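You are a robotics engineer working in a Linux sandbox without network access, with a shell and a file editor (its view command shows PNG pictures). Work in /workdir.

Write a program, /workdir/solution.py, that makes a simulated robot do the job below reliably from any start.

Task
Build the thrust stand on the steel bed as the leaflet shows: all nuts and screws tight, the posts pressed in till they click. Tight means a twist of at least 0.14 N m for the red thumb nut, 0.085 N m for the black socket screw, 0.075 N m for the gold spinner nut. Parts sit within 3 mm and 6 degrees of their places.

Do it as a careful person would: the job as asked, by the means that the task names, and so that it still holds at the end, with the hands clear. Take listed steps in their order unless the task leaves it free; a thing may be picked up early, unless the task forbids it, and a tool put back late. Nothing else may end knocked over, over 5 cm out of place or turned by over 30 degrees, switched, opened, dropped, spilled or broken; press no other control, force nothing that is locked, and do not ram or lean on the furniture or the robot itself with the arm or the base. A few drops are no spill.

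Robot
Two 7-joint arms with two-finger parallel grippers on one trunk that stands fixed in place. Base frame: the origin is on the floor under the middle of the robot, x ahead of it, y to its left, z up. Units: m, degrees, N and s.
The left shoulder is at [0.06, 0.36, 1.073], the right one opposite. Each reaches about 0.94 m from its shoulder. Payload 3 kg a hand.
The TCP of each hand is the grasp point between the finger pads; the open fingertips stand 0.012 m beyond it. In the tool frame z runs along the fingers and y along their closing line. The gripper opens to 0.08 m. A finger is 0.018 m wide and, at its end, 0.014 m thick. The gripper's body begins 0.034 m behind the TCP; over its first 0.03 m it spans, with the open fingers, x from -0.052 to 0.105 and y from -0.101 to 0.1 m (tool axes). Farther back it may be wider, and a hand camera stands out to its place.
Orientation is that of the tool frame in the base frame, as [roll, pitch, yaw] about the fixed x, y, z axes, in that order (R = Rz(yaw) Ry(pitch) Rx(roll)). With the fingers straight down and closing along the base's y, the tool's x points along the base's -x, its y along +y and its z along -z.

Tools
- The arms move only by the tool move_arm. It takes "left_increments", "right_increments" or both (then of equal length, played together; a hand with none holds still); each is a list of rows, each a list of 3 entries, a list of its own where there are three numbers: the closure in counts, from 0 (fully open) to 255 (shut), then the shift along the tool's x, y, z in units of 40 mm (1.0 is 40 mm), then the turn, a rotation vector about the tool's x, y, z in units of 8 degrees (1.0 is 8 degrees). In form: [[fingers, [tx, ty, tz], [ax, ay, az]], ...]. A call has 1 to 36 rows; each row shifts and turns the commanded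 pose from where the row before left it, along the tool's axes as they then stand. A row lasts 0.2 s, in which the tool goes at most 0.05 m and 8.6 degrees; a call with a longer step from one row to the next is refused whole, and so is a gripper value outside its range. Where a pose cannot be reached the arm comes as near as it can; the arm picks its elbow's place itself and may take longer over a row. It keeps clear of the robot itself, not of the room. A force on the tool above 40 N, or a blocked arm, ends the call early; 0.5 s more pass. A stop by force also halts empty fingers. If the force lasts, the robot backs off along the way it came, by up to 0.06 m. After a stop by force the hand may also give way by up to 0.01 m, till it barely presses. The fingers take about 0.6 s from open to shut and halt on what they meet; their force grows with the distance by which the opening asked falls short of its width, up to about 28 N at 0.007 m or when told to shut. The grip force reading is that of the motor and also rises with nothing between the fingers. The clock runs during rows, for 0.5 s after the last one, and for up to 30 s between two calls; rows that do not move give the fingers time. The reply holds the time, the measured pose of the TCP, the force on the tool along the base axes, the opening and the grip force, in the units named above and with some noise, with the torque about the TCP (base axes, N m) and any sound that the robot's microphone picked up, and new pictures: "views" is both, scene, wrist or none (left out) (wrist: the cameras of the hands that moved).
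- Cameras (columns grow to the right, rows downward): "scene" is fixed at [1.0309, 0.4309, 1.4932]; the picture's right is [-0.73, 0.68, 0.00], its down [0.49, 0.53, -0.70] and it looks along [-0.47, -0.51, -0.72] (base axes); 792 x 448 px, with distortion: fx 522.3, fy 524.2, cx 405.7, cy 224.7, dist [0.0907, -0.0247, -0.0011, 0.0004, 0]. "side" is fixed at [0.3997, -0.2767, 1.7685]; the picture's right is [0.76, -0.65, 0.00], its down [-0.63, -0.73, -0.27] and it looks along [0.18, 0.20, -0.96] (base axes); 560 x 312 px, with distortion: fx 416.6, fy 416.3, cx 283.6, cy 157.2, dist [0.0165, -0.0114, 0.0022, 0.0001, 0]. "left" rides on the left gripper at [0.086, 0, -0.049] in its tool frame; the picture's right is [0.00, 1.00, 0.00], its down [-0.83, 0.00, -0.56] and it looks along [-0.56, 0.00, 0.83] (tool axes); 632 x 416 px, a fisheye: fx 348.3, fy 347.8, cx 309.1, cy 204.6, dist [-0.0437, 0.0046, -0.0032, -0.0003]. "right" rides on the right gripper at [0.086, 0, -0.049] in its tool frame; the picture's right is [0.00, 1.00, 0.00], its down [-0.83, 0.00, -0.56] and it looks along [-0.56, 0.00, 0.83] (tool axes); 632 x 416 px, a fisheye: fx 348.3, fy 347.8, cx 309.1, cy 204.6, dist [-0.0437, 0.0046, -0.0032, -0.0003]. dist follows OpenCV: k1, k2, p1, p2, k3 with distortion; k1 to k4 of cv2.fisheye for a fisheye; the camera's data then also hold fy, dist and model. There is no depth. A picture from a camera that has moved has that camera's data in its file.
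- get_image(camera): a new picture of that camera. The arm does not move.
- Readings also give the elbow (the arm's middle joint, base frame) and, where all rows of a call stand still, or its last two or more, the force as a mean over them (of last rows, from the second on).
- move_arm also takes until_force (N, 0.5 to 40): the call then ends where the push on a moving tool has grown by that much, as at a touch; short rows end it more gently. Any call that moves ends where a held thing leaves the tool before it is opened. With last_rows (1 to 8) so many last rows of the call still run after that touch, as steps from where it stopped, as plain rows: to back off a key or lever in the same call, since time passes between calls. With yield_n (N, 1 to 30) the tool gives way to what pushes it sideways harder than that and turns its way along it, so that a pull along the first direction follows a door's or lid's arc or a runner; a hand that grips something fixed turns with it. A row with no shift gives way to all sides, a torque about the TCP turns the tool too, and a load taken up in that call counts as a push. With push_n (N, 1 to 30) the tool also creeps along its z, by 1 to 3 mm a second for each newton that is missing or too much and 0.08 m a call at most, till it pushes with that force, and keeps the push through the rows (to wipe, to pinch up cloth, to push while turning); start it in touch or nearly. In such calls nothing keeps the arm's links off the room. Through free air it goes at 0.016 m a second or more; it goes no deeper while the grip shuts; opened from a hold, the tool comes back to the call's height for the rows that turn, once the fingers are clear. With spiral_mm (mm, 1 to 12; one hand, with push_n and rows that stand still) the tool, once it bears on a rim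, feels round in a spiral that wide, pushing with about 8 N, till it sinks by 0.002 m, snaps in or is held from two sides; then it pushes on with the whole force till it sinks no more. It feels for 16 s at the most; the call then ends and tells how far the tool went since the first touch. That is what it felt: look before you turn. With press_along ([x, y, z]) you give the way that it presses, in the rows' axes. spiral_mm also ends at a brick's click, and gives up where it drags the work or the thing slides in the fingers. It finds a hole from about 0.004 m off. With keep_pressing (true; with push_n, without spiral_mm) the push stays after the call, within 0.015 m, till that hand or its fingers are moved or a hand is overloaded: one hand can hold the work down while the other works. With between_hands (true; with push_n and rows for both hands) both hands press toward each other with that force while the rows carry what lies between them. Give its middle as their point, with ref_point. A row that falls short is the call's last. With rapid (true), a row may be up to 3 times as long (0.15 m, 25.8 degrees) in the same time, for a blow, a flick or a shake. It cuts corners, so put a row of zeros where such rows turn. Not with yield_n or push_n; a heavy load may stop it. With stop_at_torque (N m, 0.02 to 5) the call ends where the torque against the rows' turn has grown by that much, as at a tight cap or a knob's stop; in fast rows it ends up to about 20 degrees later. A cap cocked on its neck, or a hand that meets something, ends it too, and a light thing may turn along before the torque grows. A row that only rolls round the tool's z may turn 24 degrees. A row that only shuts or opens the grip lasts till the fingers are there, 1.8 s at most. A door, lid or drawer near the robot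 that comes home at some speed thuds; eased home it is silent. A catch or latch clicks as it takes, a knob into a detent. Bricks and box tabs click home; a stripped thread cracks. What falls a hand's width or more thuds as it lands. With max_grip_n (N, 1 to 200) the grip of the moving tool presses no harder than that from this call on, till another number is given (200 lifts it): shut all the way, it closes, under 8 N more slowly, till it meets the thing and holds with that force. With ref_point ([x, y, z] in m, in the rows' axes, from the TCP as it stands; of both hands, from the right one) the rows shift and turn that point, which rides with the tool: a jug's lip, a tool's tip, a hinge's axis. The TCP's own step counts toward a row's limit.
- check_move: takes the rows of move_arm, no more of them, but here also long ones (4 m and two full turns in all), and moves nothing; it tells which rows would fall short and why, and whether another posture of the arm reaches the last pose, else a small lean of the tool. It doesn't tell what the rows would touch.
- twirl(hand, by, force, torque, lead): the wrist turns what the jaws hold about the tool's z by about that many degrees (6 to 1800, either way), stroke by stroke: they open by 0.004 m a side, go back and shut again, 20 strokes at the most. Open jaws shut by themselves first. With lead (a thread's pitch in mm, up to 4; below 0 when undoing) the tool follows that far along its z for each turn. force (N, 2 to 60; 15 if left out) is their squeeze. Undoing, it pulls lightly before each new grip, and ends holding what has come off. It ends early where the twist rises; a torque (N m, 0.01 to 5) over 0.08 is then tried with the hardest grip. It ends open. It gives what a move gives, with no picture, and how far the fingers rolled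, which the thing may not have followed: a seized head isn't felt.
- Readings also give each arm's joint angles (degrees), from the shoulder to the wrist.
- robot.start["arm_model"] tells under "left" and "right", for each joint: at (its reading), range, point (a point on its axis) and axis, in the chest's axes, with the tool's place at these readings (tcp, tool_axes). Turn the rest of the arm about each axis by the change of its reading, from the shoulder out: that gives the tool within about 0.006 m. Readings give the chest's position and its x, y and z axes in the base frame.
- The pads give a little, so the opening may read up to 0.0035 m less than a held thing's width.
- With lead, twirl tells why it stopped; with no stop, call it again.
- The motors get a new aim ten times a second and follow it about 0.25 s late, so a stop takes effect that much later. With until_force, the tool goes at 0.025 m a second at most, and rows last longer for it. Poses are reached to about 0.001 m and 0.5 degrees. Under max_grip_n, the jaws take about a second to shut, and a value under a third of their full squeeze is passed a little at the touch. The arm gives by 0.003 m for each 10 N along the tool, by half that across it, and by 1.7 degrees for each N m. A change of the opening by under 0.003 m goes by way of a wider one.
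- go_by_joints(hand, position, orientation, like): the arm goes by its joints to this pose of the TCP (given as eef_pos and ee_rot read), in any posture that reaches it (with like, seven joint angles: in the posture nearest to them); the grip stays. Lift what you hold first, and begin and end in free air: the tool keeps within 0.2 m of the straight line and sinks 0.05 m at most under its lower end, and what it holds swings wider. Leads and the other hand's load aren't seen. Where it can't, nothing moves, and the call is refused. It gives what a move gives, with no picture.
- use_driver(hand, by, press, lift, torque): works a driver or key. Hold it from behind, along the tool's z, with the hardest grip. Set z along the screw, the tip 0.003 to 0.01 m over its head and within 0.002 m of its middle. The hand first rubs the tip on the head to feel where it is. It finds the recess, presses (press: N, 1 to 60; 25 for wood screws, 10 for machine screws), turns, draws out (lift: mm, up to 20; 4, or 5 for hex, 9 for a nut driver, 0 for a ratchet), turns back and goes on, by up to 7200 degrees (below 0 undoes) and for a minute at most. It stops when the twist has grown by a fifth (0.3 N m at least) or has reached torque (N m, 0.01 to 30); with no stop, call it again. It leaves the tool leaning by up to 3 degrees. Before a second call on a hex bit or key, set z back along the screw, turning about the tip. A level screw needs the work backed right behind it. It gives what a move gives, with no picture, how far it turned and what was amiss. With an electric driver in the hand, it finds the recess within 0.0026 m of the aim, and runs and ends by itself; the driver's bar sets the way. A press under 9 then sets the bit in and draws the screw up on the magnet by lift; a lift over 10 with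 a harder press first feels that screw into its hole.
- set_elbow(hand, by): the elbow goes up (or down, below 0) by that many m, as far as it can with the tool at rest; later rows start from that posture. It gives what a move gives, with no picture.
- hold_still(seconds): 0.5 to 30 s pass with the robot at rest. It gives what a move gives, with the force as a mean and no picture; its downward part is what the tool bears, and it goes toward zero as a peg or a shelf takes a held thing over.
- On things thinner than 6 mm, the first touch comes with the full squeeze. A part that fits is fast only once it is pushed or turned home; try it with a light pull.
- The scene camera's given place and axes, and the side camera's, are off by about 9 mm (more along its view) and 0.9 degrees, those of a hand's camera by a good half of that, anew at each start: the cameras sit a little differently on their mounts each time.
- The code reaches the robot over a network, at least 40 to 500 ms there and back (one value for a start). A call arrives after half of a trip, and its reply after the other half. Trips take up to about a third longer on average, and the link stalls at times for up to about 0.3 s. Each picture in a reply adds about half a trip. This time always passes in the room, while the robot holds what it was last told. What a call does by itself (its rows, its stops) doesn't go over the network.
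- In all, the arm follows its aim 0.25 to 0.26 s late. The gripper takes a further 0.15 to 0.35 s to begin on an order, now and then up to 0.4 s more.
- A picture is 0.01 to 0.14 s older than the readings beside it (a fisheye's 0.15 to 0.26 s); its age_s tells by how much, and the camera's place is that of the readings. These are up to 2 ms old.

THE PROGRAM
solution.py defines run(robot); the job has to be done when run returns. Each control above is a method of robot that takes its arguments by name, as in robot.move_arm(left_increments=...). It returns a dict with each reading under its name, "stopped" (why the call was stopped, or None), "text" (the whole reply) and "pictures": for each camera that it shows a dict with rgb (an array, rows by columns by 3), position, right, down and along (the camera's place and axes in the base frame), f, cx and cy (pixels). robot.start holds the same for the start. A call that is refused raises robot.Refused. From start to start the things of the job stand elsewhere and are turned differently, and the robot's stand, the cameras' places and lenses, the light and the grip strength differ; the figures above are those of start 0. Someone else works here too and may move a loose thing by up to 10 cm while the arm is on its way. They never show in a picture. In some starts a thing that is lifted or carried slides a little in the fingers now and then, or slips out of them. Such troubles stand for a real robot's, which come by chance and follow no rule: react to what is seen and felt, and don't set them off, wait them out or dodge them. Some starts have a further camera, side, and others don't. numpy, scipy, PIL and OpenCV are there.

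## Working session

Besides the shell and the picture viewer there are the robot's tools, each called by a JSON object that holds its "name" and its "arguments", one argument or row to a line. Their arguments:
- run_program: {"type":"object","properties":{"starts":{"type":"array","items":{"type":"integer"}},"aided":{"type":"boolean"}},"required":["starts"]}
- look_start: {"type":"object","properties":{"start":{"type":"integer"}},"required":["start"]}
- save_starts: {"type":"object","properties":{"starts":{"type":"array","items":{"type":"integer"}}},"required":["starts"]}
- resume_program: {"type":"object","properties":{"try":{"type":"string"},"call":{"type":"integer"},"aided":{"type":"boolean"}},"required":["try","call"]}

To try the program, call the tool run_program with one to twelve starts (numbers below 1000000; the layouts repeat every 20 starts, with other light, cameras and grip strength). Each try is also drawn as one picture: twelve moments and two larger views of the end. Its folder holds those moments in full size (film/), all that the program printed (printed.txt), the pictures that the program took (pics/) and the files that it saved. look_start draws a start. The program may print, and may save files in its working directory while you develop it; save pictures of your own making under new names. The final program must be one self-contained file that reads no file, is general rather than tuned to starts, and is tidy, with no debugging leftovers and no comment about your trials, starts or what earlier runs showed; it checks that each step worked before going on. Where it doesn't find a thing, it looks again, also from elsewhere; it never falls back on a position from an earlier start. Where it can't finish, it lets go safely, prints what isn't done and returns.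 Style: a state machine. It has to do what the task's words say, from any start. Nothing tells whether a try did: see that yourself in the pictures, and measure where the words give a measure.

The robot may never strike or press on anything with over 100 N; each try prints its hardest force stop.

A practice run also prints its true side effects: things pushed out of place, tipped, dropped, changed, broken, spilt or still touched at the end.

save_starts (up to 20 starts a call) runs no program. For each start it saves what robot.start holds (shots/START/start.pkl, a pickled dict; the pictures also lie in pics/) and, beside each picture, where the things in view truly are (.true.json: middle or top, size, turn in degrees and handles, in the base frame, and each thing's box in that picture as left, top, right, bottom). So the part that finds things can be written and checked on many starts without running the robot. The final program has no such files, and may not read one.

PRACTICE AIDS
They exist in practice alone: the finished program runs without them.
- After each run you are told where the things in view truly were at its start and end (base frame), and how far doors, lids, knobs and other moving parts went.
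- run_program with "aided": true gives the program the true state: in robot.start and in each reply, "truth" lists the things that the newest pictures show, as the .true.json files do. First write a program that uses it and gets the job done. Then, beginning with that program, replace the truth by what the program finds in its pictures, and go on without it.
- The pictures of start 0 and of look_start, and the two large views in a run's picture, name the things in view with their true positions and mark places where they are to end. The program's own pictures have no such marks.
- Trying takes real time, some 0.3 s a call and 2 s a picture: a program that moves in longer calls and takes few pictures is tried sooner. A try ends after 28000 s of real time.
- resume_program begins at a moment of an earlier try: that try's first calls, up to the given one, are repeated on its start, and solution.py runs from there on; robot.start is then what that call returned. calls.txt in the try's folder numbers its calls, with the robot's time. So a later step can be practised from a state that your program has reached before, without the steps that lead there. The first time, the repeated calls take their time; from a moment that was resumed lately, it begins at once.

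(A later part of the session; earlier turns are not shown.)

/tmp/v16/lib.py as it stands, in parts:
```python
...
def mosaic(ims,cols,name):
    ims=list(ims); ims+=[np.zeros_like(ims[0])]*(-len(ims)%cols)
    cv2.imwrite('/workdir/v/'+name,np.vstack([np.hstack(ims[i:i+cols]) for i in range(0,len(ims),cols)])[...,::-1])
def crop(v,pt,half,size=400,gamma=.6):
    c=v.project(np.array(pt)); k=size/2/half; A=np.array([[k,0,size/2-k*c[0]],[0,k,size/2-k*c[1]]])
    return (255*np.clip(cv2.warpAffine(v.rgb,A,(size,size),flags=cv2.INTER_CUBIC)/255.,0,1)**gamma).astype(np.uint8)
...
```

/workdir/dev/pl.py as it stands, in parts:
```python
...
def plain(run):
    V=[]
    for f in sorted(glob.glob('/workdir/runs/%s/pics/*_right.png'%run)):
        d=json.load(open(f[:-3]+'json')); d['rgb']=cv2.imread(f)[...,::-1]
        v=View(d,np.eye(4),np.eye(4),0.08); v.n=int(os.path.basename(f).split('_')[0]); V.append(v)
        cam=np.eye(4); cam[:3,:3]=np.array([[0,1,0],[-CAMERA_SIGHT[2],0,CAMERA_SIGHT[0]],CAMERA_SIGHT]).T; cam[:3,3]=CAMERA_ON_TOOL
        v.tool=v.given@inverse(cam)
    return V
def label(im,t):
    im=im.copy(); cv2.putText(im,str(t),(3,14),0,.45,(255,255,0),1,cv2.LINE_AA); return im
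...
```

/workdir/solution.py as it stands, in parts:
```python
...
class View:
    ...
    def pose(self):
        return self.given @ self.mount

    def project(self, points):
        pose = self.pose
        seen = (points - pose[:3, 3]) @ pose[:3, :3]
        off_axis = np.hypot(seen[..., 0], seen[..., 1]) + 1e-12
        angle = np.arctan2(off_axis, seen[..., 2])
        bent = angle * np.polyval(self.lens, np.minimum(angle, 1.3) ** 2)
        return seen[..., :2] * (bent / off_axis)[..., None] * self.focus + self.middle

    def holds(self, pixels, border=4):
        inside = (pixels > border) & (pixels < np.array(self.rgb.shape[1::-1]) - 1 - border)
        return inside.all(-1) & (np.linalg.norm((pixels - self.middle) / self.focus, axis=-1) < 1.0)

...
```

{"name": "run_program", "arguments": {
  "starts": [224,225,226,227,229,231,234,237,238,240],
  "aided": false
}}

```text
start 224: the program ran to its end; ended at 2033 s after 618 calls; force stops 0; side effects: none; picture: runs/025_start224/film.png
truly, at the start (base frame, m): brass spacer block middle [0.55, 0.114, 0.746], turned -76.0 degrees; load cell middle [0.506, -0.199, 0.753], turned -104.0 degrees; mounted motor middle [0.473, -0.511, 0.764], turned 62.0 degrees; pink propeller middle [0.728, -0.477, 0.757], turned -78.0 degrees; guard ring middle [0.783, 0.073, 0.748], turned -10.0 degrees; red thumb nut middle [0.658, -0.061, 0.747], turned 138.0 degrees; red thumb nut middle [0.502, 0.01, 0.747], turned 121.0 degrees; black socket screw middle [0.677, -0.443, 0.749], turned -141.0 degrees; black socket screw middle [0.797, -0.528, 0.749], turned -6.0 degrees; guard post middle [0.59, 0.035, 0.784], turned -90.0 degrees; guard post middle [0.59, -0.01, 0.784], turned -90.0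 degrees; guard post middle [0.59, -0.055, 0.784], turned -90.0 degrees; gold spinner nut middle [0.557, -0.33, 0.751], turned 96.0 degrees; blue hex driver middle [0.608, -0.527, 0.815], turned -90.0 degrees; boxed receiver middle [0.613, 0.22, 0.748], turned -170.0 degrees; steel bed middle [0.688, -0.245, 0.768], turned -90.0 degrees
truly, at the end (base frame, m): brass spacer block middle [0.686, -0.17, 0.756], turned -90.0 degrees; load cell middle [0.687, -0.222, 0.775], turned -90.0 degrees; mounted motor middle [0.687, -0.275, 0.8], turned 90.0 degrees; pink propeller middle [0.687, -0.275, 0.814], turned -90.0 degrees; guard ring middle [0.687, -0.281, 0.814], turned -90.0 degrees; red thumb nut middle [0.686, -0.146, 0.791], turned 98.0 degrees; red thumb nut middle [0.686, -0.193, 0.791], turned 75.0 degrees; black socket screw middle [0.687, -0.299, 0.787], turned 40.0 degrees; black socket screw middle [0.687, -0.251, 0.787], turned -167.0 degrees; guard post middle [0.618, -0.236, 0.78], turned -120.0 degrees; guard post middle [0.755, -0.235, 0.78], turned -82.0 degrees; guard post middle [0.687, -0.354, 0.78], turned -119.0 degrees; gold spinner nut middle [0.687, -0.275, 0.83], turned -89.0 degrees; blue hex driver middle [0.608, -0.527, 0.815], turned 120.0 degrees; steel bed middle [0.686, -0.245, 0.768], turned -90.0 degrees
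truly, parts that move: teal mailer right inner wall turns from 90 (shut) to 0 (open) degrees: -0 at the start, -0 to -0 on the way, -0 at the end; teal mailer right wall top turns from 90 (shut) to 0 (open) degrees: -0 at the start, -0 to -0 on the way, -0 at the end
Setback: the driver has slipped out of the fingers.
Setback: the driver has slipped out of the fingers.
Setback: the right arm was stopped on its way: stopped in row 1 (right hand): the held thing left the tool; the commanded pose is now the measured one.
The thrust stand is built.

start 225: the program ran to its end; ended at 2625 s after 823 calls; force stops 0; side effects: none; picture: runs/025_start225/film.png
truly, at the start (base frame, m): brass spacer block middle [0.555, 0.032, 0.746], turned -121.0 degrees; load cell middle [0.441, -0.157, 0.753], turned 73.0 degrees; mounted motor middle [0.45, -0.489, 0.764], turned -160.0 degrees; pink propeller middle [0.628, -0.377, 0.757], turned -78.0 degrees; guard ring middle [0.768, 0.138, 0.748], turned -116.0 degrees; red thumb nut middle [0.392, -0.298, 0.747], turned 21.0 degrees; red thumb nut middle [0.388, 0.097, 0.747], turned -21.0 degrees; black socket screw middle [0.419, -0.422, 0.749], turned 37.0 degrees; black socket screw middle [0.701, -0.235, 0.749], turned 18.0 degrees; guard post middle [0.49, 0.135, 0.784], turned -90.0 degrees; guard post middle [0.49, 0.09, 0.784], turned -90.0 degrees; guard post middle [0.49, 0.045, 0.784], turned -90.0 degrees; gold spinner nut middle [0.376, -0.234, 0.751], turned -143.0 degrees; blue hex driver middle [0.508, -0.427, 0.815], turned -90.0 degrees; steel bed middle [0.588, -0.145, 0.768], turned -90.0 degrees; boxed receiver middle [0.513, 0.32, 0.748], turned -170.0 degrees
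truly, at the end (base frame, m): brass spacer block middle [0.587, -0.07, 0.756], turned -90.0 degrees; load cell middle [0.587, -0.122, 0.775], turned -90.0 degrees; mounted motor middle [0.587, -0.175, 0.8], turned -90.0 degrees; pink propeller middle [0.587, -0.175, 0.814], turned -90.0 degrees; guard ring middle [0.587, -0.182, 0.814], turned -90.0 degrees; red thumb nut middle [0.586, -0.046, 0.791], turned 6.0 degrees; red thumb nut middle [0.586, -0.093, 0.791], turned -68.0 degrees; black socket screw middle [0.588, -0.199, 0.787], turned 145.0 degrees; black socket screw middle [0.587, -0.151, 0.787], turned -80.0 degrees; guard post middle [0.518, -0.136, 0.78], turned -98.0 degrees; guard post middle [0.655, -0.136, 0.78], turned 71.0 degrees; guard post middle [0.587, -0.254, 0.78], turned -98.0 degrees; gold spinner nut middle [0.587, -0.175, 0.83], turned 5.0 degrees; blue hex driver middle [0.508, -0.427, 0.816], turned -90.0 degrees; teal mailer front wall middle [0.408, 0.59, 0.741], turned to 0.0 degrees (shut 90.0, open 0.0); teal mailer left front ear middle [0.41, 0.689, 0.741], turned to -0.0 degrees (shut 90.0, open 0.0)
truly, parts that move: teal mailer front wall turns from 90 (shut) to 0 (open) degrees: 0 at the start, 0 to 0 on the way, 0 at the end; teal mailer right inner wall turns from 90 (shut) to 0 (open) degrees: -0 at the start, -0 to -0 on the way, -0 at the end; teal mailer left front ear turns from 90 (shut) to 0 (open) degrees: -0 at the start, -0 to -0 on the way, -0 at the end
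Setback: the screw is no longer where it was.
Setback: the driver has not turned the screw.
Setback: the driver has not turned the screw.
Setback: the post has slipped out of the fingers.
Setback: the post has slipped out of the fingers.
The thrust stand is built.

start 226: the program ran to its end; ended at 1926 s after 631 calls; force stops 0; side effects: none; picture: runs/025_start226/film.png
truly, at the start (base frame, m): brass spacer block middle [0.45, 0.117, 0.746], turned 141.0 degrees; load cell middle [0.423, -0.16, 0.753], turned -91.0 degrees; mounted motor middle [0.481, -0.285, 0.764], turned -179.0 degrees; pink propeller middle [0.678, -0.377, 0.757], turned -78.0 degrees; guard ring middle [0.658, 0.193, 0.748], turned -168.0 degrees; red thumb nut middle [0.496, -0.099, 0.747], turned -82.0 degrees; red thumb nut middle [0.411, 0.221, 0.747], turned 39.0 degrees; black socket screw middle [0.427, -0.344, 0.749], turned 63.0 degrees; black socket screw middle [0.792, -0.28, 0.749], turned -40.0 degrees; guard post middle [0.54, 0.135, 0.784], turned -90.0 degrees; guard post middle [0.54, 0.09, 0.784], turned -90.0 degrees; guard post middle [0.54, 0.045, 0.784], turned -90.0 degrees; gold spinner nut middle [0.831, -0.382, 0.751], turned 167.0 degrees; blue hex driver middle [0.558, -0.427, 0.815], turned -90.0 degrees; steel bed middle [0.638, -0.144, 0.768], turned -90.0 degrees; boxed receiver middle [0.563, 0.32, 0.748], turned -170.0 degrees
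truly, at the end (base frame, m): brass spacer block middle [0.637, -0.07, 0.756], turned -90.0 degrees; load cell middle [0.636, -0.121, 0.775], turned -90.0 degrees; mounted motor middle [0.636, -0.175, 0.8], turned -90.0 degrees; pink propeller middle [0.635, -0.174, 0.814], turned 89.0 degrees; guard ring middle [0.631, -0.172, 0.814], turned 150.0 degrees; red thumb nut middle [0.636, -0.093, 0.791], turned -107.0 degrees; red thumb nut middle [0.637, -0.046, 0.791], turned -15.0 degrees; black socket screw middle [0.636, -0.151, 0.787], turned 16.0 degrees; guard post middle [0.568, -0.135, 0.78], turned -113.0 degrees; guard post middle [0.705, -0.136, 0.78], turned -82.0 degrees; guard post middle [0.636, -0.254, 0.78], turned 179.0 degrees; gold spinner nut middle [0.636, -0.175, 0.83], turned 8.0 degrees; blue hex driver middle [0.558, -0.427, 0.816], turned -90.0 degrees; teal mailer front wall middle [0.458, 0.59, 0.741], turned to 0.0 degrees (shut 90.0, open 0.0); teal mailer left front ear middle [0.46, 0.689, 0.741], turned to -0.0 degrees (shut 90.0, open 0.0); steel bed middle [0.636, -0.145, 0.768], turned -90.0 degrees
truly, parts that move: teal mailer front wall turns from 90 (shut) to 0 (open) degrees: 0 at the start, 0 to 0 on the way, 0 at the end; teal mailer right inner wall turns from 90 (shut) to 0 (open) degrees: -0 at the start, -0 to -0 on the way, -0 at the end; teal mailer right wall top turns from 90 (shut) to 0 (open) degrees: -0 at the start, -0 to -0 on the way, -0 at the end; teal mailer left front ear turns from 90 (shut) to 0 (open) degrees: -0 at the start, -0 to -0 on the way, -0 at the end
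Setback: the driver has not turned the screw.
Setback: the driver has not turned the screw.
Setback: the driver has not turned the screw.
Setback: the guard ring is no longer where it was.
The thrust stand is built.

start 227: the program ran to its end; ended at 2022 s after 644 calls; force stops 1, the hardest at 40 N; side effects: none; picture: runs/025_start227/film.png
truly, at the start (base frame, m): brass spacer block middle [0.377, -0.198, 0.746], turned 76.0 degrees; load cell middle [0.707, -0.054, 0.753], turned -86.0 degrees; mounted motor middle [0.436, -0.314, 0.764], turned -17.0 degrees; pink propeller middle [0.628, -0.377, 0.757], turned -78.0 degrees; guard ring middle [0.713, 0.175, 0.748], turned 178.0 degrees; red thumb nut middle [0.449, -0.195, 0.747], turned 137.0 degrees; red thumb nut middle [0.384, -0.03, 0.747], turned 90.0 degrees; black socket screw middle [0.444, -0.255, 0.749], turned 91.0 degrees; black socket screw middle [0.399, -0.364, 0.749], turned 112.0 degrees; guard post middle [0.49, 0.135, 0.784], turned -90.0 degrees; guard post middle [0.49, 0.09, 0.784], turned -90.0 degrees; guard post middle [0.49, 0.045, 0.784], turned -90.0 degrees; gold spinner nut middle [0.448, -0.081, 0.751], turned -83.0 degrees; blue hex driver middle [0.508, -0.427, 0.815], turned -90.0 degrees; steel bed middle [0.588, -0.144, 0.768], turned -90.0 degrees; boxed receiver middle [0.513, 0.32, 0.748], turned -170.0 degrees
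truly, at the end (base frame, m): brass spacer block middle [0.586, -0.07, 0.756], turned 90.0 degrees; load cell middle [0.586, -0.123, 0.775], turned -90.0 degrees; mounted motor middle [0.586, -0.176, 0.8], turned 90.0 degrees; pink propeller middle [0.586, -0.176, 0.814], turned 90.0 degrees; guard ring middle [0.58, -0.172, 0.814], turned 150.0 degrees; red thumb nut middle [0.586, -0.094, 0.791], turned 120.0 degrees; red thumb nut middle [0.586, -0.047, 0.791], turned 64.0 degrees; black socket screw middle [0.586, -0.152, 0.787], turned -51.0 degrees; black socket screw middle [0.586, -0.2, 0.787], turned -175.0 degrees; guard post middle [0.517, -0.136, 0.78], turned -83.0 degrees; guard post middle [0.654, -0.136, 0.78], turned -128.0 degrees; guard post middle [0.586, -0.255, 0.78], turned -59.0 degrees; gold spinner nut middle [0.586, -0.176, 0.83], turned 90.0 degrees; blue hex driver middle [0.508, -0.427, 0.815], turned -90.0 degrees; teal mailer front wall middle [0.408, 0.59, 0.741], turned to 0.0 degrees (shut 90.0, open 0.0); teal mailer left front ear middle [0.41, 0.689, 0.741], turned to -0.0 degrees (shut 90.0, open 0.0)
truly, parts that move: teal mailer front wall turns from 90 (shut) to 0 (open) degrees: 0 at the start, 0 to 0 on the way, 0 at the end; teal mailer right inner wall turns from 90 (shut) to 0 (open) degrees: -0 at the start, -0 to -0 on the way, -0 at the end; teal mailer left front ear turns from 90 (shut) to 0 (open) degrees: -0 at the start, -0 to -0 on the way, -0 at the end
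Setback: the driver has not turned the screw.
Setback: the propeller has slipped out of the fingers.
Setback: the propeller has slipped out of the fingers.
The thrust stand is built.

start 229: the program ran to its end; ended at 1709 s after 599 calls; force stops 0; side effects: none; picture: runs/025_start229/film.png
truly, at the start (base frame, m): brass spacer block middle [0.384, -0.004, 0.746], turned 62.0 degrees; load cell middle [0.459, -0.194, 0.753], turned 92.0 degrees; mounted motor middle [0.423, -0.35, 0.764], turned -178.0 degrees; pink propeller middle [0.628, -0.377, 0.757], turned -78.0 degrees; guard ring middle [0.663, 0.077, 0.748], turned 5.0 degrees; red thumb nut middle [0.428, 0.175, 0.747], turned -78.0 degrees; red thumb nut middle [0.377, 0.091, 0.747], turned 12.0 degrees; black socket screw middle [0.801, -0.41, 0.749], turned -171.0 degrees; black socket screw middle [0.463, -0.395, 0.749], turned -161.0 degrees; guard post middle [0.49, 0.135, 0.784], turned -90.0 degrees; guard post middle [0.49, 0.09, 0.784], turned -90.0 degrees; guard post middle [0.49, 0.045, 0.784], turned -90.0 degrees; gold spinner nut middle [0.564, -0.387, 0.751], turned 104.0 degrees; blue hex driver middle [0.508, -0.427, 0.815], turned -90.0 degrees; boxed receiver middle [0.513, 0.32, 0.748], turned -170.0 degrees; steel bed middle [0.588, -0.145, 0.768], turned -90.0 degrees
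truly, at the end (base frame, m): brass spacer block middle [0.584, -0.071, 0.756], turned 91.0 degrees; load cell middle [0.586, -0.123, 0.775], turned -89.0 degrees; mounted motor middle [0.586, -0.176, 0.8], turned -89.0 degrees; pink propeller middle [0.586, -0.176, 0.814], turned 90.0 degrees; guard ring middle [0.591, -0.172, 0.814], turned 30.0 degrees; red thumb nut middle [0.584, -0.047, 0.791], turned -126.0 degrees; red thumb nut middle [0.585, -0.094, 0.791], turned -26.0 degrees; black socket screw middle [0.586, -0.152, 0.787], turned 24.0 degrees; black socket screw middle [0.587, -0.2, 0.787], turned -168.0 degrees; guard post middle [0.517, -0.137, 0.78], turned -162.0 degrees; guard post middle [0.653, -0.136, 0.78], turned -120.0 degrees; guard post middle [0.586, -0.255, 0.78], turned -31.0 degrees; gold spinner nut middle [0.586, -0.176, 0.83], turned -60.0 degrees; blue hex driver middle [0.508, -0.427, 0.815], turned -90.0 degrees; teal mailer front wall middle [0.408, 0.59, 0.741], turned to 0.0 degrees (shut 90.0, open 0.0); teal mailer left front ear middle [0.41, 0.689, 0.741], turned to -0.0 degrees (shut 90.0, open 0.0)
truly, parts that move: teal mailer front wall turns from 90 (shut) to 0 (open) degrees: 0 at the start, 0 to 0 on the way, 0 at the end; teal mailer right inner wall turns from 90 (shut) to 0 (open) degrees: -0 at the start, -0 to -0 on the way, -0 at the end; teal mailer right wall top turns from 90 (shut) to 0 (open) degrees: -0 at the start, -0 to -0 on the way, -0 at the end; teal mailer left front ear turns from 90 (shut) to 0 (open) degrees: -0 at the start, -0 to -0 on the way, -0 at the end
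Setback: the post has slipped out of the fingers.
The thrust stand is built.

start 231: the program ran to its end; ended at 2008 s after 661 calls; force stops 0; side effects: none; picture: runs/025_start231/film.png
truly, at the start (base frame, m): brass spacer block middle [0.396, -0.057, 0.746], turned -111.0 degrees; load cell middle [0.33, -0.17, 0.753], turned 81.0 degrees; mounted motor middle [0.342, -0.37, 0.764], turned -121.0 degrees; pink propeller middle [0.578, -0.377, 0.757], turned -78.0 degrees; guard ring middle [0.573, 0.118, 0.748], turned 16.0 degrees; red thumb nut middle [0.423, -0.182, 0.747], turned -84.0 degrees; red thumb nut middle [0.381, 0.057, 0.747], turned 19.0 degrees; black socket screw middle [0.515, -0.422, 0.749], turned -112.0 degrees; black socket screw middle [0.409, -0.34, 0.749], turned 85.0 degrees; guard post middle [0.44, 0.135, 0.784], turned -90.0 degrees; guard post middle [0.44, 0.09, 0.784], turned -90.0 degrees; guard post middle [0.44, 0.045, 0.784], turned -90.0 degrees; gold spinner nut middle [0.63, -0.32, 0.751], turned 87.0 degrees; blue hex driver middle [0.458, -0.427, 0.815], turned -90.0 degrees; steel bed middle [0.538, -0.145, 0.768], turned -90.0 degrees; leaflet middle [0.791, -0.228, 0.873], turned -94.0 degrees
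truly, at the end (base frame, m): brass spacer block middle [0.534, -0.07, 0.756], turned -90.0 degrees; load cell middle [0.534, -0.122, 0.775], turned -90.0 degrees; mounted motor middle [0.534, -0.175, 0.8], turned -90.0 degrees; pink propeller middle [0.534, -0.175, 0.814], turned 89.0 degrees; guard ring middle [0.539, -0.172, 0.814], turned 30.0 degrees; red thumb nut middle [0.534, -0.047, 0.791], turned -88.0 degrees; red thumb nut middle [0.534, -0.094, 0.791], turned -18.0 degrees; black socket screw middle [0.534, -0.199, 0.787], turned -104.0 degrees; black socket screw middle [0.534, -0.151, 0.787], turned 1.0 degrees; guard post middle [0.465, -0.136, 0.78], turned -105.0 degrees; guard post middle [0.602, -0.136, 0.78], turned -135.0 degrees; guard post middle [0.533, -0.255, 0.78], turned -90.0 degrees; gold spinner nut middle [0.534, -0.175, 0.83], turned -136.0 degrees; blue hex driver middle [0.458, -0.427, 0.815], turned -90.0 degrees; teal mailer front wall middle [0.358, 0.59, 0.741], turned to 0.0 degrees (shut 90.0, open 0.0); teal mailer left front ear middle [0.36, 0.689, 0.741], turned to -0.0 degrees (shut 90.0, open 0.0)
truly, parts that move: teal mailer right inner wall turns from 90 (shut) to 0 (open) degrees: -0 at the start, -0 to -0 on the way, -0 at the end; teal mailer front wall turns from 90 (shut) to 0 (open) degrees: 0 at the start, 0 to 0 on the way, 0 at the end; teal mailer left front ear turns from 90 (shut) to 0 (open) degrees: -0 at the start, -0 to -0 on the way, -0 at the end
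Setback: the spacer has slipped out of the fingers.
The thrust stand is built.

start 234: the program ran to its end; ended at 1724 s after 567 calls; force stops 0; side effects: none; picture: runs/025_start234/film.png
truly, at the start (base frame, m): brass spacer block middle [0.456, 0.147, 0.746], turned 8.0 degrees; load cell middle [0.452, -0.239, 0.753], turned -107.0 degrees; mounted motor middle [0.375, -0.168, 0.764], turned -74.0 degrees; pink propeller middle [0.628, -0.427, 0.757], turned -78.0 degrees; guard ring middle [0.606, 0.028, 0.748], turned 4.0 degrees; red thumb nut middle [0.429, -0.118, 0.747], turned -26.0 degrees; red thumb nut middle [0.591, 0.141, 0.747], turned 153.0 degrees; black socket screw middle [0.675, -0.347, 0.749], turned -10.0 degrees; black socket screw middle [0.701, -0.192, 0.749], turned -63.0 degrees; guard post middle [0.49, 0.085, 0.784], turned -90.0 degrees; guard post middle [0.49, 0.04, 0.784], turned -90.0 degrees; guard post middle [0.49, -0.005, 0.784], turned -90.0 degrees; gold spinner nut middle [0.708, -0.424, 0.751], turned -161.0 degrees; blue hex driver middle [0.508, -0.477, 0.815], turned -90.0 degrees; steel bed middle [0.588, -0.195, 0.768], turned -90.0 degrees; boxed receiver middle [0.513, 0.27, 0.748], turned -170.0 degrees
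truly, at the end (base frame, m): brass spacer block middle [0.586, -0.12, 0.756], turned -90.0 degrees; load cell middle [0.587, -0.171, 0.775], turned -90.0 degrees; mounted motor middle [0.587, -0.225, 0.8], turned -90.0 degrees; pink propeller middle [0.587, -0.224, 0.814], turned 89.0 degrees; guard ring middle [0.592, -0.221, 0.814], turned 30.0 degrees; red thumb nut middle [0.586, -0.096, 0.791], turned -42.0 degrees; red thumb nut middle [0.586, -0.143, 0.791], turned 109.0 degrees; black socket screw middle [0.587, -0.2, 0.787], turned -160.0 degrees; black socket screw middle [0.587, -0.248, 0.787], turned 45.0 degrees; guard post middle [0.518, -0.185, 0.78], turned -111.0 degrees; guard post middle [0.655, -0.185, 0.78], turned -82.0 degrees; guard post middle [0.587, -0.304, 0.78], turned -119.0 degrees; gold spinner nut middle [0.587, -0.225, 0.83], turned 38.0 degrees; blue hex driver middle [0.508, -0.477, 0.815], turned -90.0 degrees; steel bed middle [0.586, -0.194, 0.768], turned -90.0 degrees; teal mailer left front ear middle [0.41, 0.639, 0.741], turned to -0.0 degrees (shut 90.0, open 0.0)
truly, parts that move: teal mailer left front ear turns from 90 (shut) to 0 (open) degrees: -0 at the start, -0 to -0 on the way, -0 at the end; teal mailer right inner wall turns from 90 (shut) to 0 (open) degrees: -0 at the start, -0 to -0 on the way, -0 at the end; teal mailer right wall top turns from 90 (shut) to 0 (open) degrees: -0 at the start, -0 to -0 on the way, -0 at the end
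Setback: the driver has not turned the screw.
The thrust stand is built.

start 237: the program ran to its end; ended at 1938 s after 670 calls; force stops 0; side effects: none; picture: runs/025_start237/film.png
truly, at the start (base frame, m): brass spacer block middle [0.38, 0.015, 0.746], turned -110.0 degrees; load cell middle [0.428, -0.113, 0.753], turned -130.0 degrees; mounted motor middle [0.411, -0.363, 0.764], turned -156.0 degrees; pink propeller middle [0.628, -0.427, 0.757], turned -78.0 degrees; guard ring middle [0.641, 0.069, 0.748], turned 127.0 degrees; red thumb nut middle [0.459, 0.153, 0.747], turned 94.0 degrees; red thumb nut middle [0.449, -0.216, 0.747], turned 107.0 degrees; black socket screw middle [0.742, -0.262, 0.749], turned 5.0 degrees; black socket screw middle [0.566, -0.379, 0.749], turned -62.0 degrees; guard post middle [0.49, 0.085, 0.784], turned -90.0 degrees; guard post middle [0.49, 0.04, 0.784], turned -90.0 degrees; guard post middle [0.49, -0.005, 0.784], turned -90.0 degrees; gold spinner nut middle [0.5, -0.551, 0.751], turned 142.0 degrees; blue hex driver middle [0.508, -0.477, 0.815], turned -90.0 degrees; boxed receiver middle [0.513, 0.27, 0.748], turned -170.0 degrees; steel bed middle [0.588, -0.194, 0.768], turned -90.0 degrees
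truly, at the end (base frame, m): brass spacer block middle [0.587, -0.12, 0.756], turned -89.0 degrees; load cell middle [0.587, -0.171, 0.775], turned -90.0 degrees; mounted motor middle [0.586, -0.225, 0.8], turned -90.0 degrees; pink propeller middle [0.587, -0.225, 0.814], turned -90.0 degrees; guard ring middle [0.581, -0.222, 0.814], turned 150.0 degrees; red thumb nut middle [0.587, -0.096, 0.791], turned 15.0 degrees; red thumb nut middle [0.587, -0.143, 0.791], turned 84.0 degrees; black socket screw middle [0.587, -0.249, 0.787], turned -146.0 degrees; black socket screw middle [0.587, -0.201, 0.787], turned 159.0 degrees; guard post middle [0.518, -0.186, 0.78], turned -90.0 degrees; guard post middle [0.655, -0.186, 0.78], turned -128.0 degrees; guard post middle [0.587, -0.304, 0.78], turned -76.0 degrees; gold spinner nut middle [0.586, -0.225, 0.83], turned 36.0 degrees; blue hex driver middle [0.508, -0.477, 0.815], turned -90.0 degrees; steel bed middle [0.587, -0.195, 0.768], turned -90.0 degrees; teal mailer front wall middle [0.408, 0.54, 0.741], turned to 0.0 degrees (shut 90.0, open 0.0)
truly, parts that move: teal mailer front wall turns from 90 (shut) to 0 (open) degrees: 0 at the start, 0 to 0 on the way, 0 at the end; teal mailer right inner wall turns from 90 (shut) to 0 (open) degrees: -0 at the start, -0 to -0 on the way, -0 at the end; teal mailer left front ear turns from 90 (shut) to 0 (open) degrees: -0 at the start, -0 to -0 on the way, -0 at the end; teal mailer right wall top turns from 90 (shut) to 0 (open) degrees: -0 at the start, -0 to -0 on the way, -0 at the end
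The thrust stand is built.

start 238: the program ran to its end; ended at 2032 s after 662 calls; force stops 0; side effects: none; picture: runs/025_start238/film.png
truly, at the start (base frame, m): brass spacer block middle [0.396, -0.02, 0.746], turned -94.0 degrees; load cell middle [0.399, -0.414, 0.753], turned -114.0 degrees; mounted motor middle [0.377, -0.598, 0.764], turned -88.0 degrees; pink propeller middle [0.578, -0.577, 0.757], turned -78.0 degrees; guard ring middle [0.637, 0.009, 0.748], turned -14.0 degrees; red thumb nut middle [0.544, -0.167, 0.747], turned -82.0 degrees; red thumb nut middle [0.392, -0.225, 0.747], turned 113.0 degrees; black socket screw middle [0.386, -0.307, 0.749], turned 22.0 degrees; black socket screw middle [0.633, -0.544, 0.749], turned -172.0 degrees; guard post middle [0.44, -0.065, 0.784], turned -90.0 degrees; guard post middle [0.44, -0.11, 0.784], turned -90.0 degrees; guard post middle [0.44, -0.155, 0.784], turned -90.0 degrees; gold spinner nut middle [0.367, -0.705, 0.751], turned -78.0 degrees; blue hex driver middle [0.458, -0.627, 0.815], turned -90.0 degrees; steel bed middle [0.538, -0.344, 0.768], turned -90.0 degrees; boxed receiver middle [0.463, 0.12, 0.748], turned -170.0 degrees
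truly, at the end (base frame, m): brass spacer block middle [0.536, -0.269, 0.756], turned -90.0 degrees; load cell middle [0.536, -0.322, 0.775], turned -90.0 degrees; mounted motor middle [0.536, -0.375, 0.8], turned -90.0 degrees; pink propeller middle [0.536, -0.374, 0.814], turned -91.0 degrees; guard ring middle [0.536, -0.381, 0.814], turned -90.0 degrees; red thumb nut middle [0.536, -0.293, 0.791], turned -128.0 degrees; red thumb nut middle [0.536, -0.246, 0.791], turned 83.0 degrees; black socket screw middle [0.536, -0.351, 0.787], turned 91.0 degrees; black socket screw middle [0.536, -0.399, 0.787], turned 107.0 degrees; guard post middle [0.467, -0.335, 0.78], turned -150.0 degrees; guard post middle [0.604, -0.336, 0.78], turned -139.0 degrees; guard post middle [0.535, -0.454, 0.78], turned -82.0 degrees; gold spinner nut middle [0.536, -0.375, 0.83], turned 118.0 degrees; steel bed middle [0.536, -0.344, 0.768], turned -90.0 degrees; blue hex driver middle [0.458, -0.627, 0.815], turned -90.0 degrees; teal mailer left inner wall middle [0.431, 0.565, 0.741], turned to -0.0 degrees (shut 90.0, open 0.0)
truly, parts that move: teal mailer left inner wall turns from 90 (shut) to 0 (open) degrees: -0 at the start, -0 to -0 on the way, -0 at the end; teal mailer right inner wall turns from 90 (shut) to 0 (open) degrees: -0 at the start, -0 to -0 on the way, -0 at the end; teal mailer right wall top turns from 90 (shut) to 0 (open) degrees: -0 at the start, -0 to -0 on the way, -0 at the end; teal mailer right lid wing turns from 90 (shut) to 0 (open) degrees: 0 at the start, 0 to 0 on the way, 0 at the end
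Setback: the fingers did not get the screw.
Setback: the post has slipped out of the fingers.
The thrust stand is built.

start 240: the program ran to its end; ended at 2134 s after 682 calls; force stops 0; side effects: none; picture: runs/025_start240/film.png
truly, at the start (base frame, m): brass spacer block middle [0.529, 0.207, 0.746], turned -75.0 degrees; load cell middle [0.584, -0.138, 0.753], turned -59.0 degrees; mounted motor middle [0.581, -0.286, 0.764], turned -44.0 degrees; pink propeller middle [0.778, -0.377, 0.757], turned -78.0 degrees; guard ring middle [0.822, 0.13, 0.748], turned 157.0 degrees; red thumb nut middle [0.617, -0.019, 0.747], turned -48.0 degrees; red thumb nut middle [0.583, 0.076, 0.747], turned 55.0 degrees; black socket screw middle [0.579, -0.375, 0.749], turned -90.0 degrees; black socket screw middle [0.61, -0.385, 0.749], turned -87.0 degrees; guard post middle [0.64, 0.135, 0.784], turned -90.0 degrees; guard post middle [0.64, 0.09, 0.784], turned -90.0 degrees; guard post middle [0.64, 0.045, 0.784], turned -90.0 degrees; gold spinner nut middle [0.703, -0.36, 0.751], turned -129.0 degrees; blue hex driver middle [0.658, -0.427, 0.815], turned -90.0 degrees; boxed receiver middle [0.663, 0.32, 0.748], turned -170.0 degrees; teal mailer right inner wall middle [0.631, 0.415, 0.741], turned to -0.0 degrees (shut 90.0, open 0.0)
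truly, at the end (base frame, m): brass spacer block middle [0.737, -0.07, 0.756], turned -90.0 degrees; load cell middle [0.737, -0.122, 0.775], turned -90.0 degrees; mounted motor middle [0.737, -0.176, 0.8], turned 90.0 degrees; pink propeller middle [0.737, -0.176, 0.814], turned 89.0 degrees; guard ring middle [0.731, -0.172, 0.814], turned 150.0 degrees; red thumb nut middle [0.737, -0.046, 0.791], turned -82.0 degrees; red thumb nut middle [0.737, -0.093, 0.791], turned -38.0 degrees; black socket screw middle [0.736, -0.2, 0.787], turned 47.0 degrees; black socket screw middle [0.737, -0.152, 0.787], turned -17.0 degrees; guard post middle [0.668, -0.136, 0.78], turned -111.0 degrees; guard post middle [0.805, -0.136, 0.78], turned -82.0 degrees; guard post middle [0.736, -0.254, 0.78], turned -119.0 degrees; gold spinner nut middle [0.737, -0.176, 0.83], turned 75.0 degrees; blue hex driver middle [0.658, -0.427, 0.815], turned -90.0 degrees
truly, parts that move: teal mailer right inner wall turns from 90 (shut) to 0 (open) degrees: -0 at the start, -0 to -0 on the way, -0 at the end; teal mailer right wall top turns from 90 (shut) to 0 (open) degrees: -0 at the start, -0 to -0 on the way, -0 at the end
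Setback: the fingers did not get the spacer.
Setback: the load cell has slipped out of the fingers.
Setback: the driver has not turned the screw.
Setback: the spinner nut is no longer where it was.
The thrust stand is built.
```

```bash
cd /workdir/dev; cmp ../solution.py ../runs/025_start226/solution.py && echo "delivered file = file that ran"; grep -nE "open\(|pickle|truth|imwrite" ../solution.py; cat > t107.py <<'EOF'
from pl import *
V=sorted(plain('025_start226'),key=lambda v:v.n); pt=np.array([0.636,-0.185,0.792])
S=[v for v in V if v.holds(v.project(pt[None]))[0] and np.linalg.norm(v.pose[:3,3]-pt)<0.26][-12:]
mosaic([label(crop(v,pt,0.045*348/np.linalg.norm(v.pose[:3,3]-pt),size=300,gamma=.4),v.n) for v in S],4,'a.png')
EOF
timeout 60 python3 t107.py; grep -c use_driver ../runs/025_start226/calls.txt
```

```text
delivered file = file that ran
9
```

View /workdir/v/a.png

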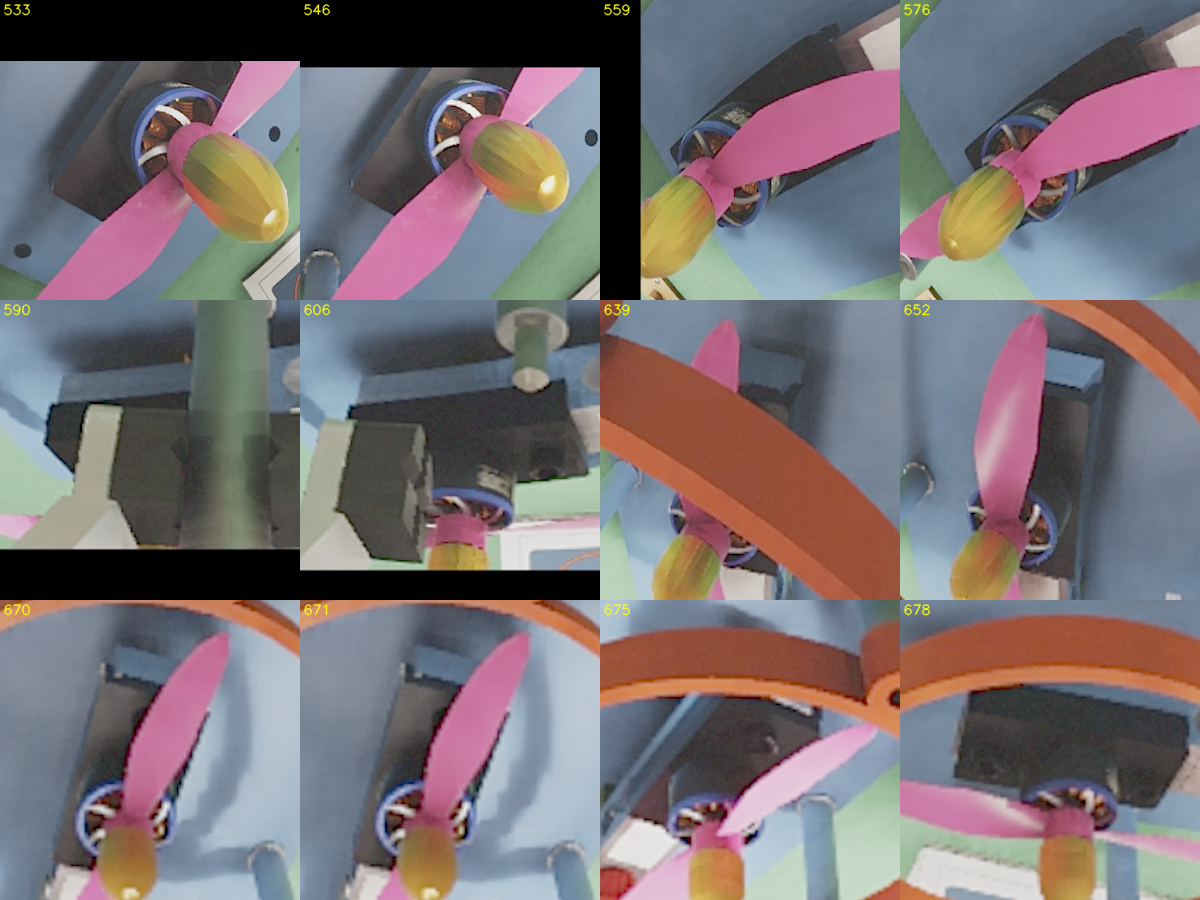

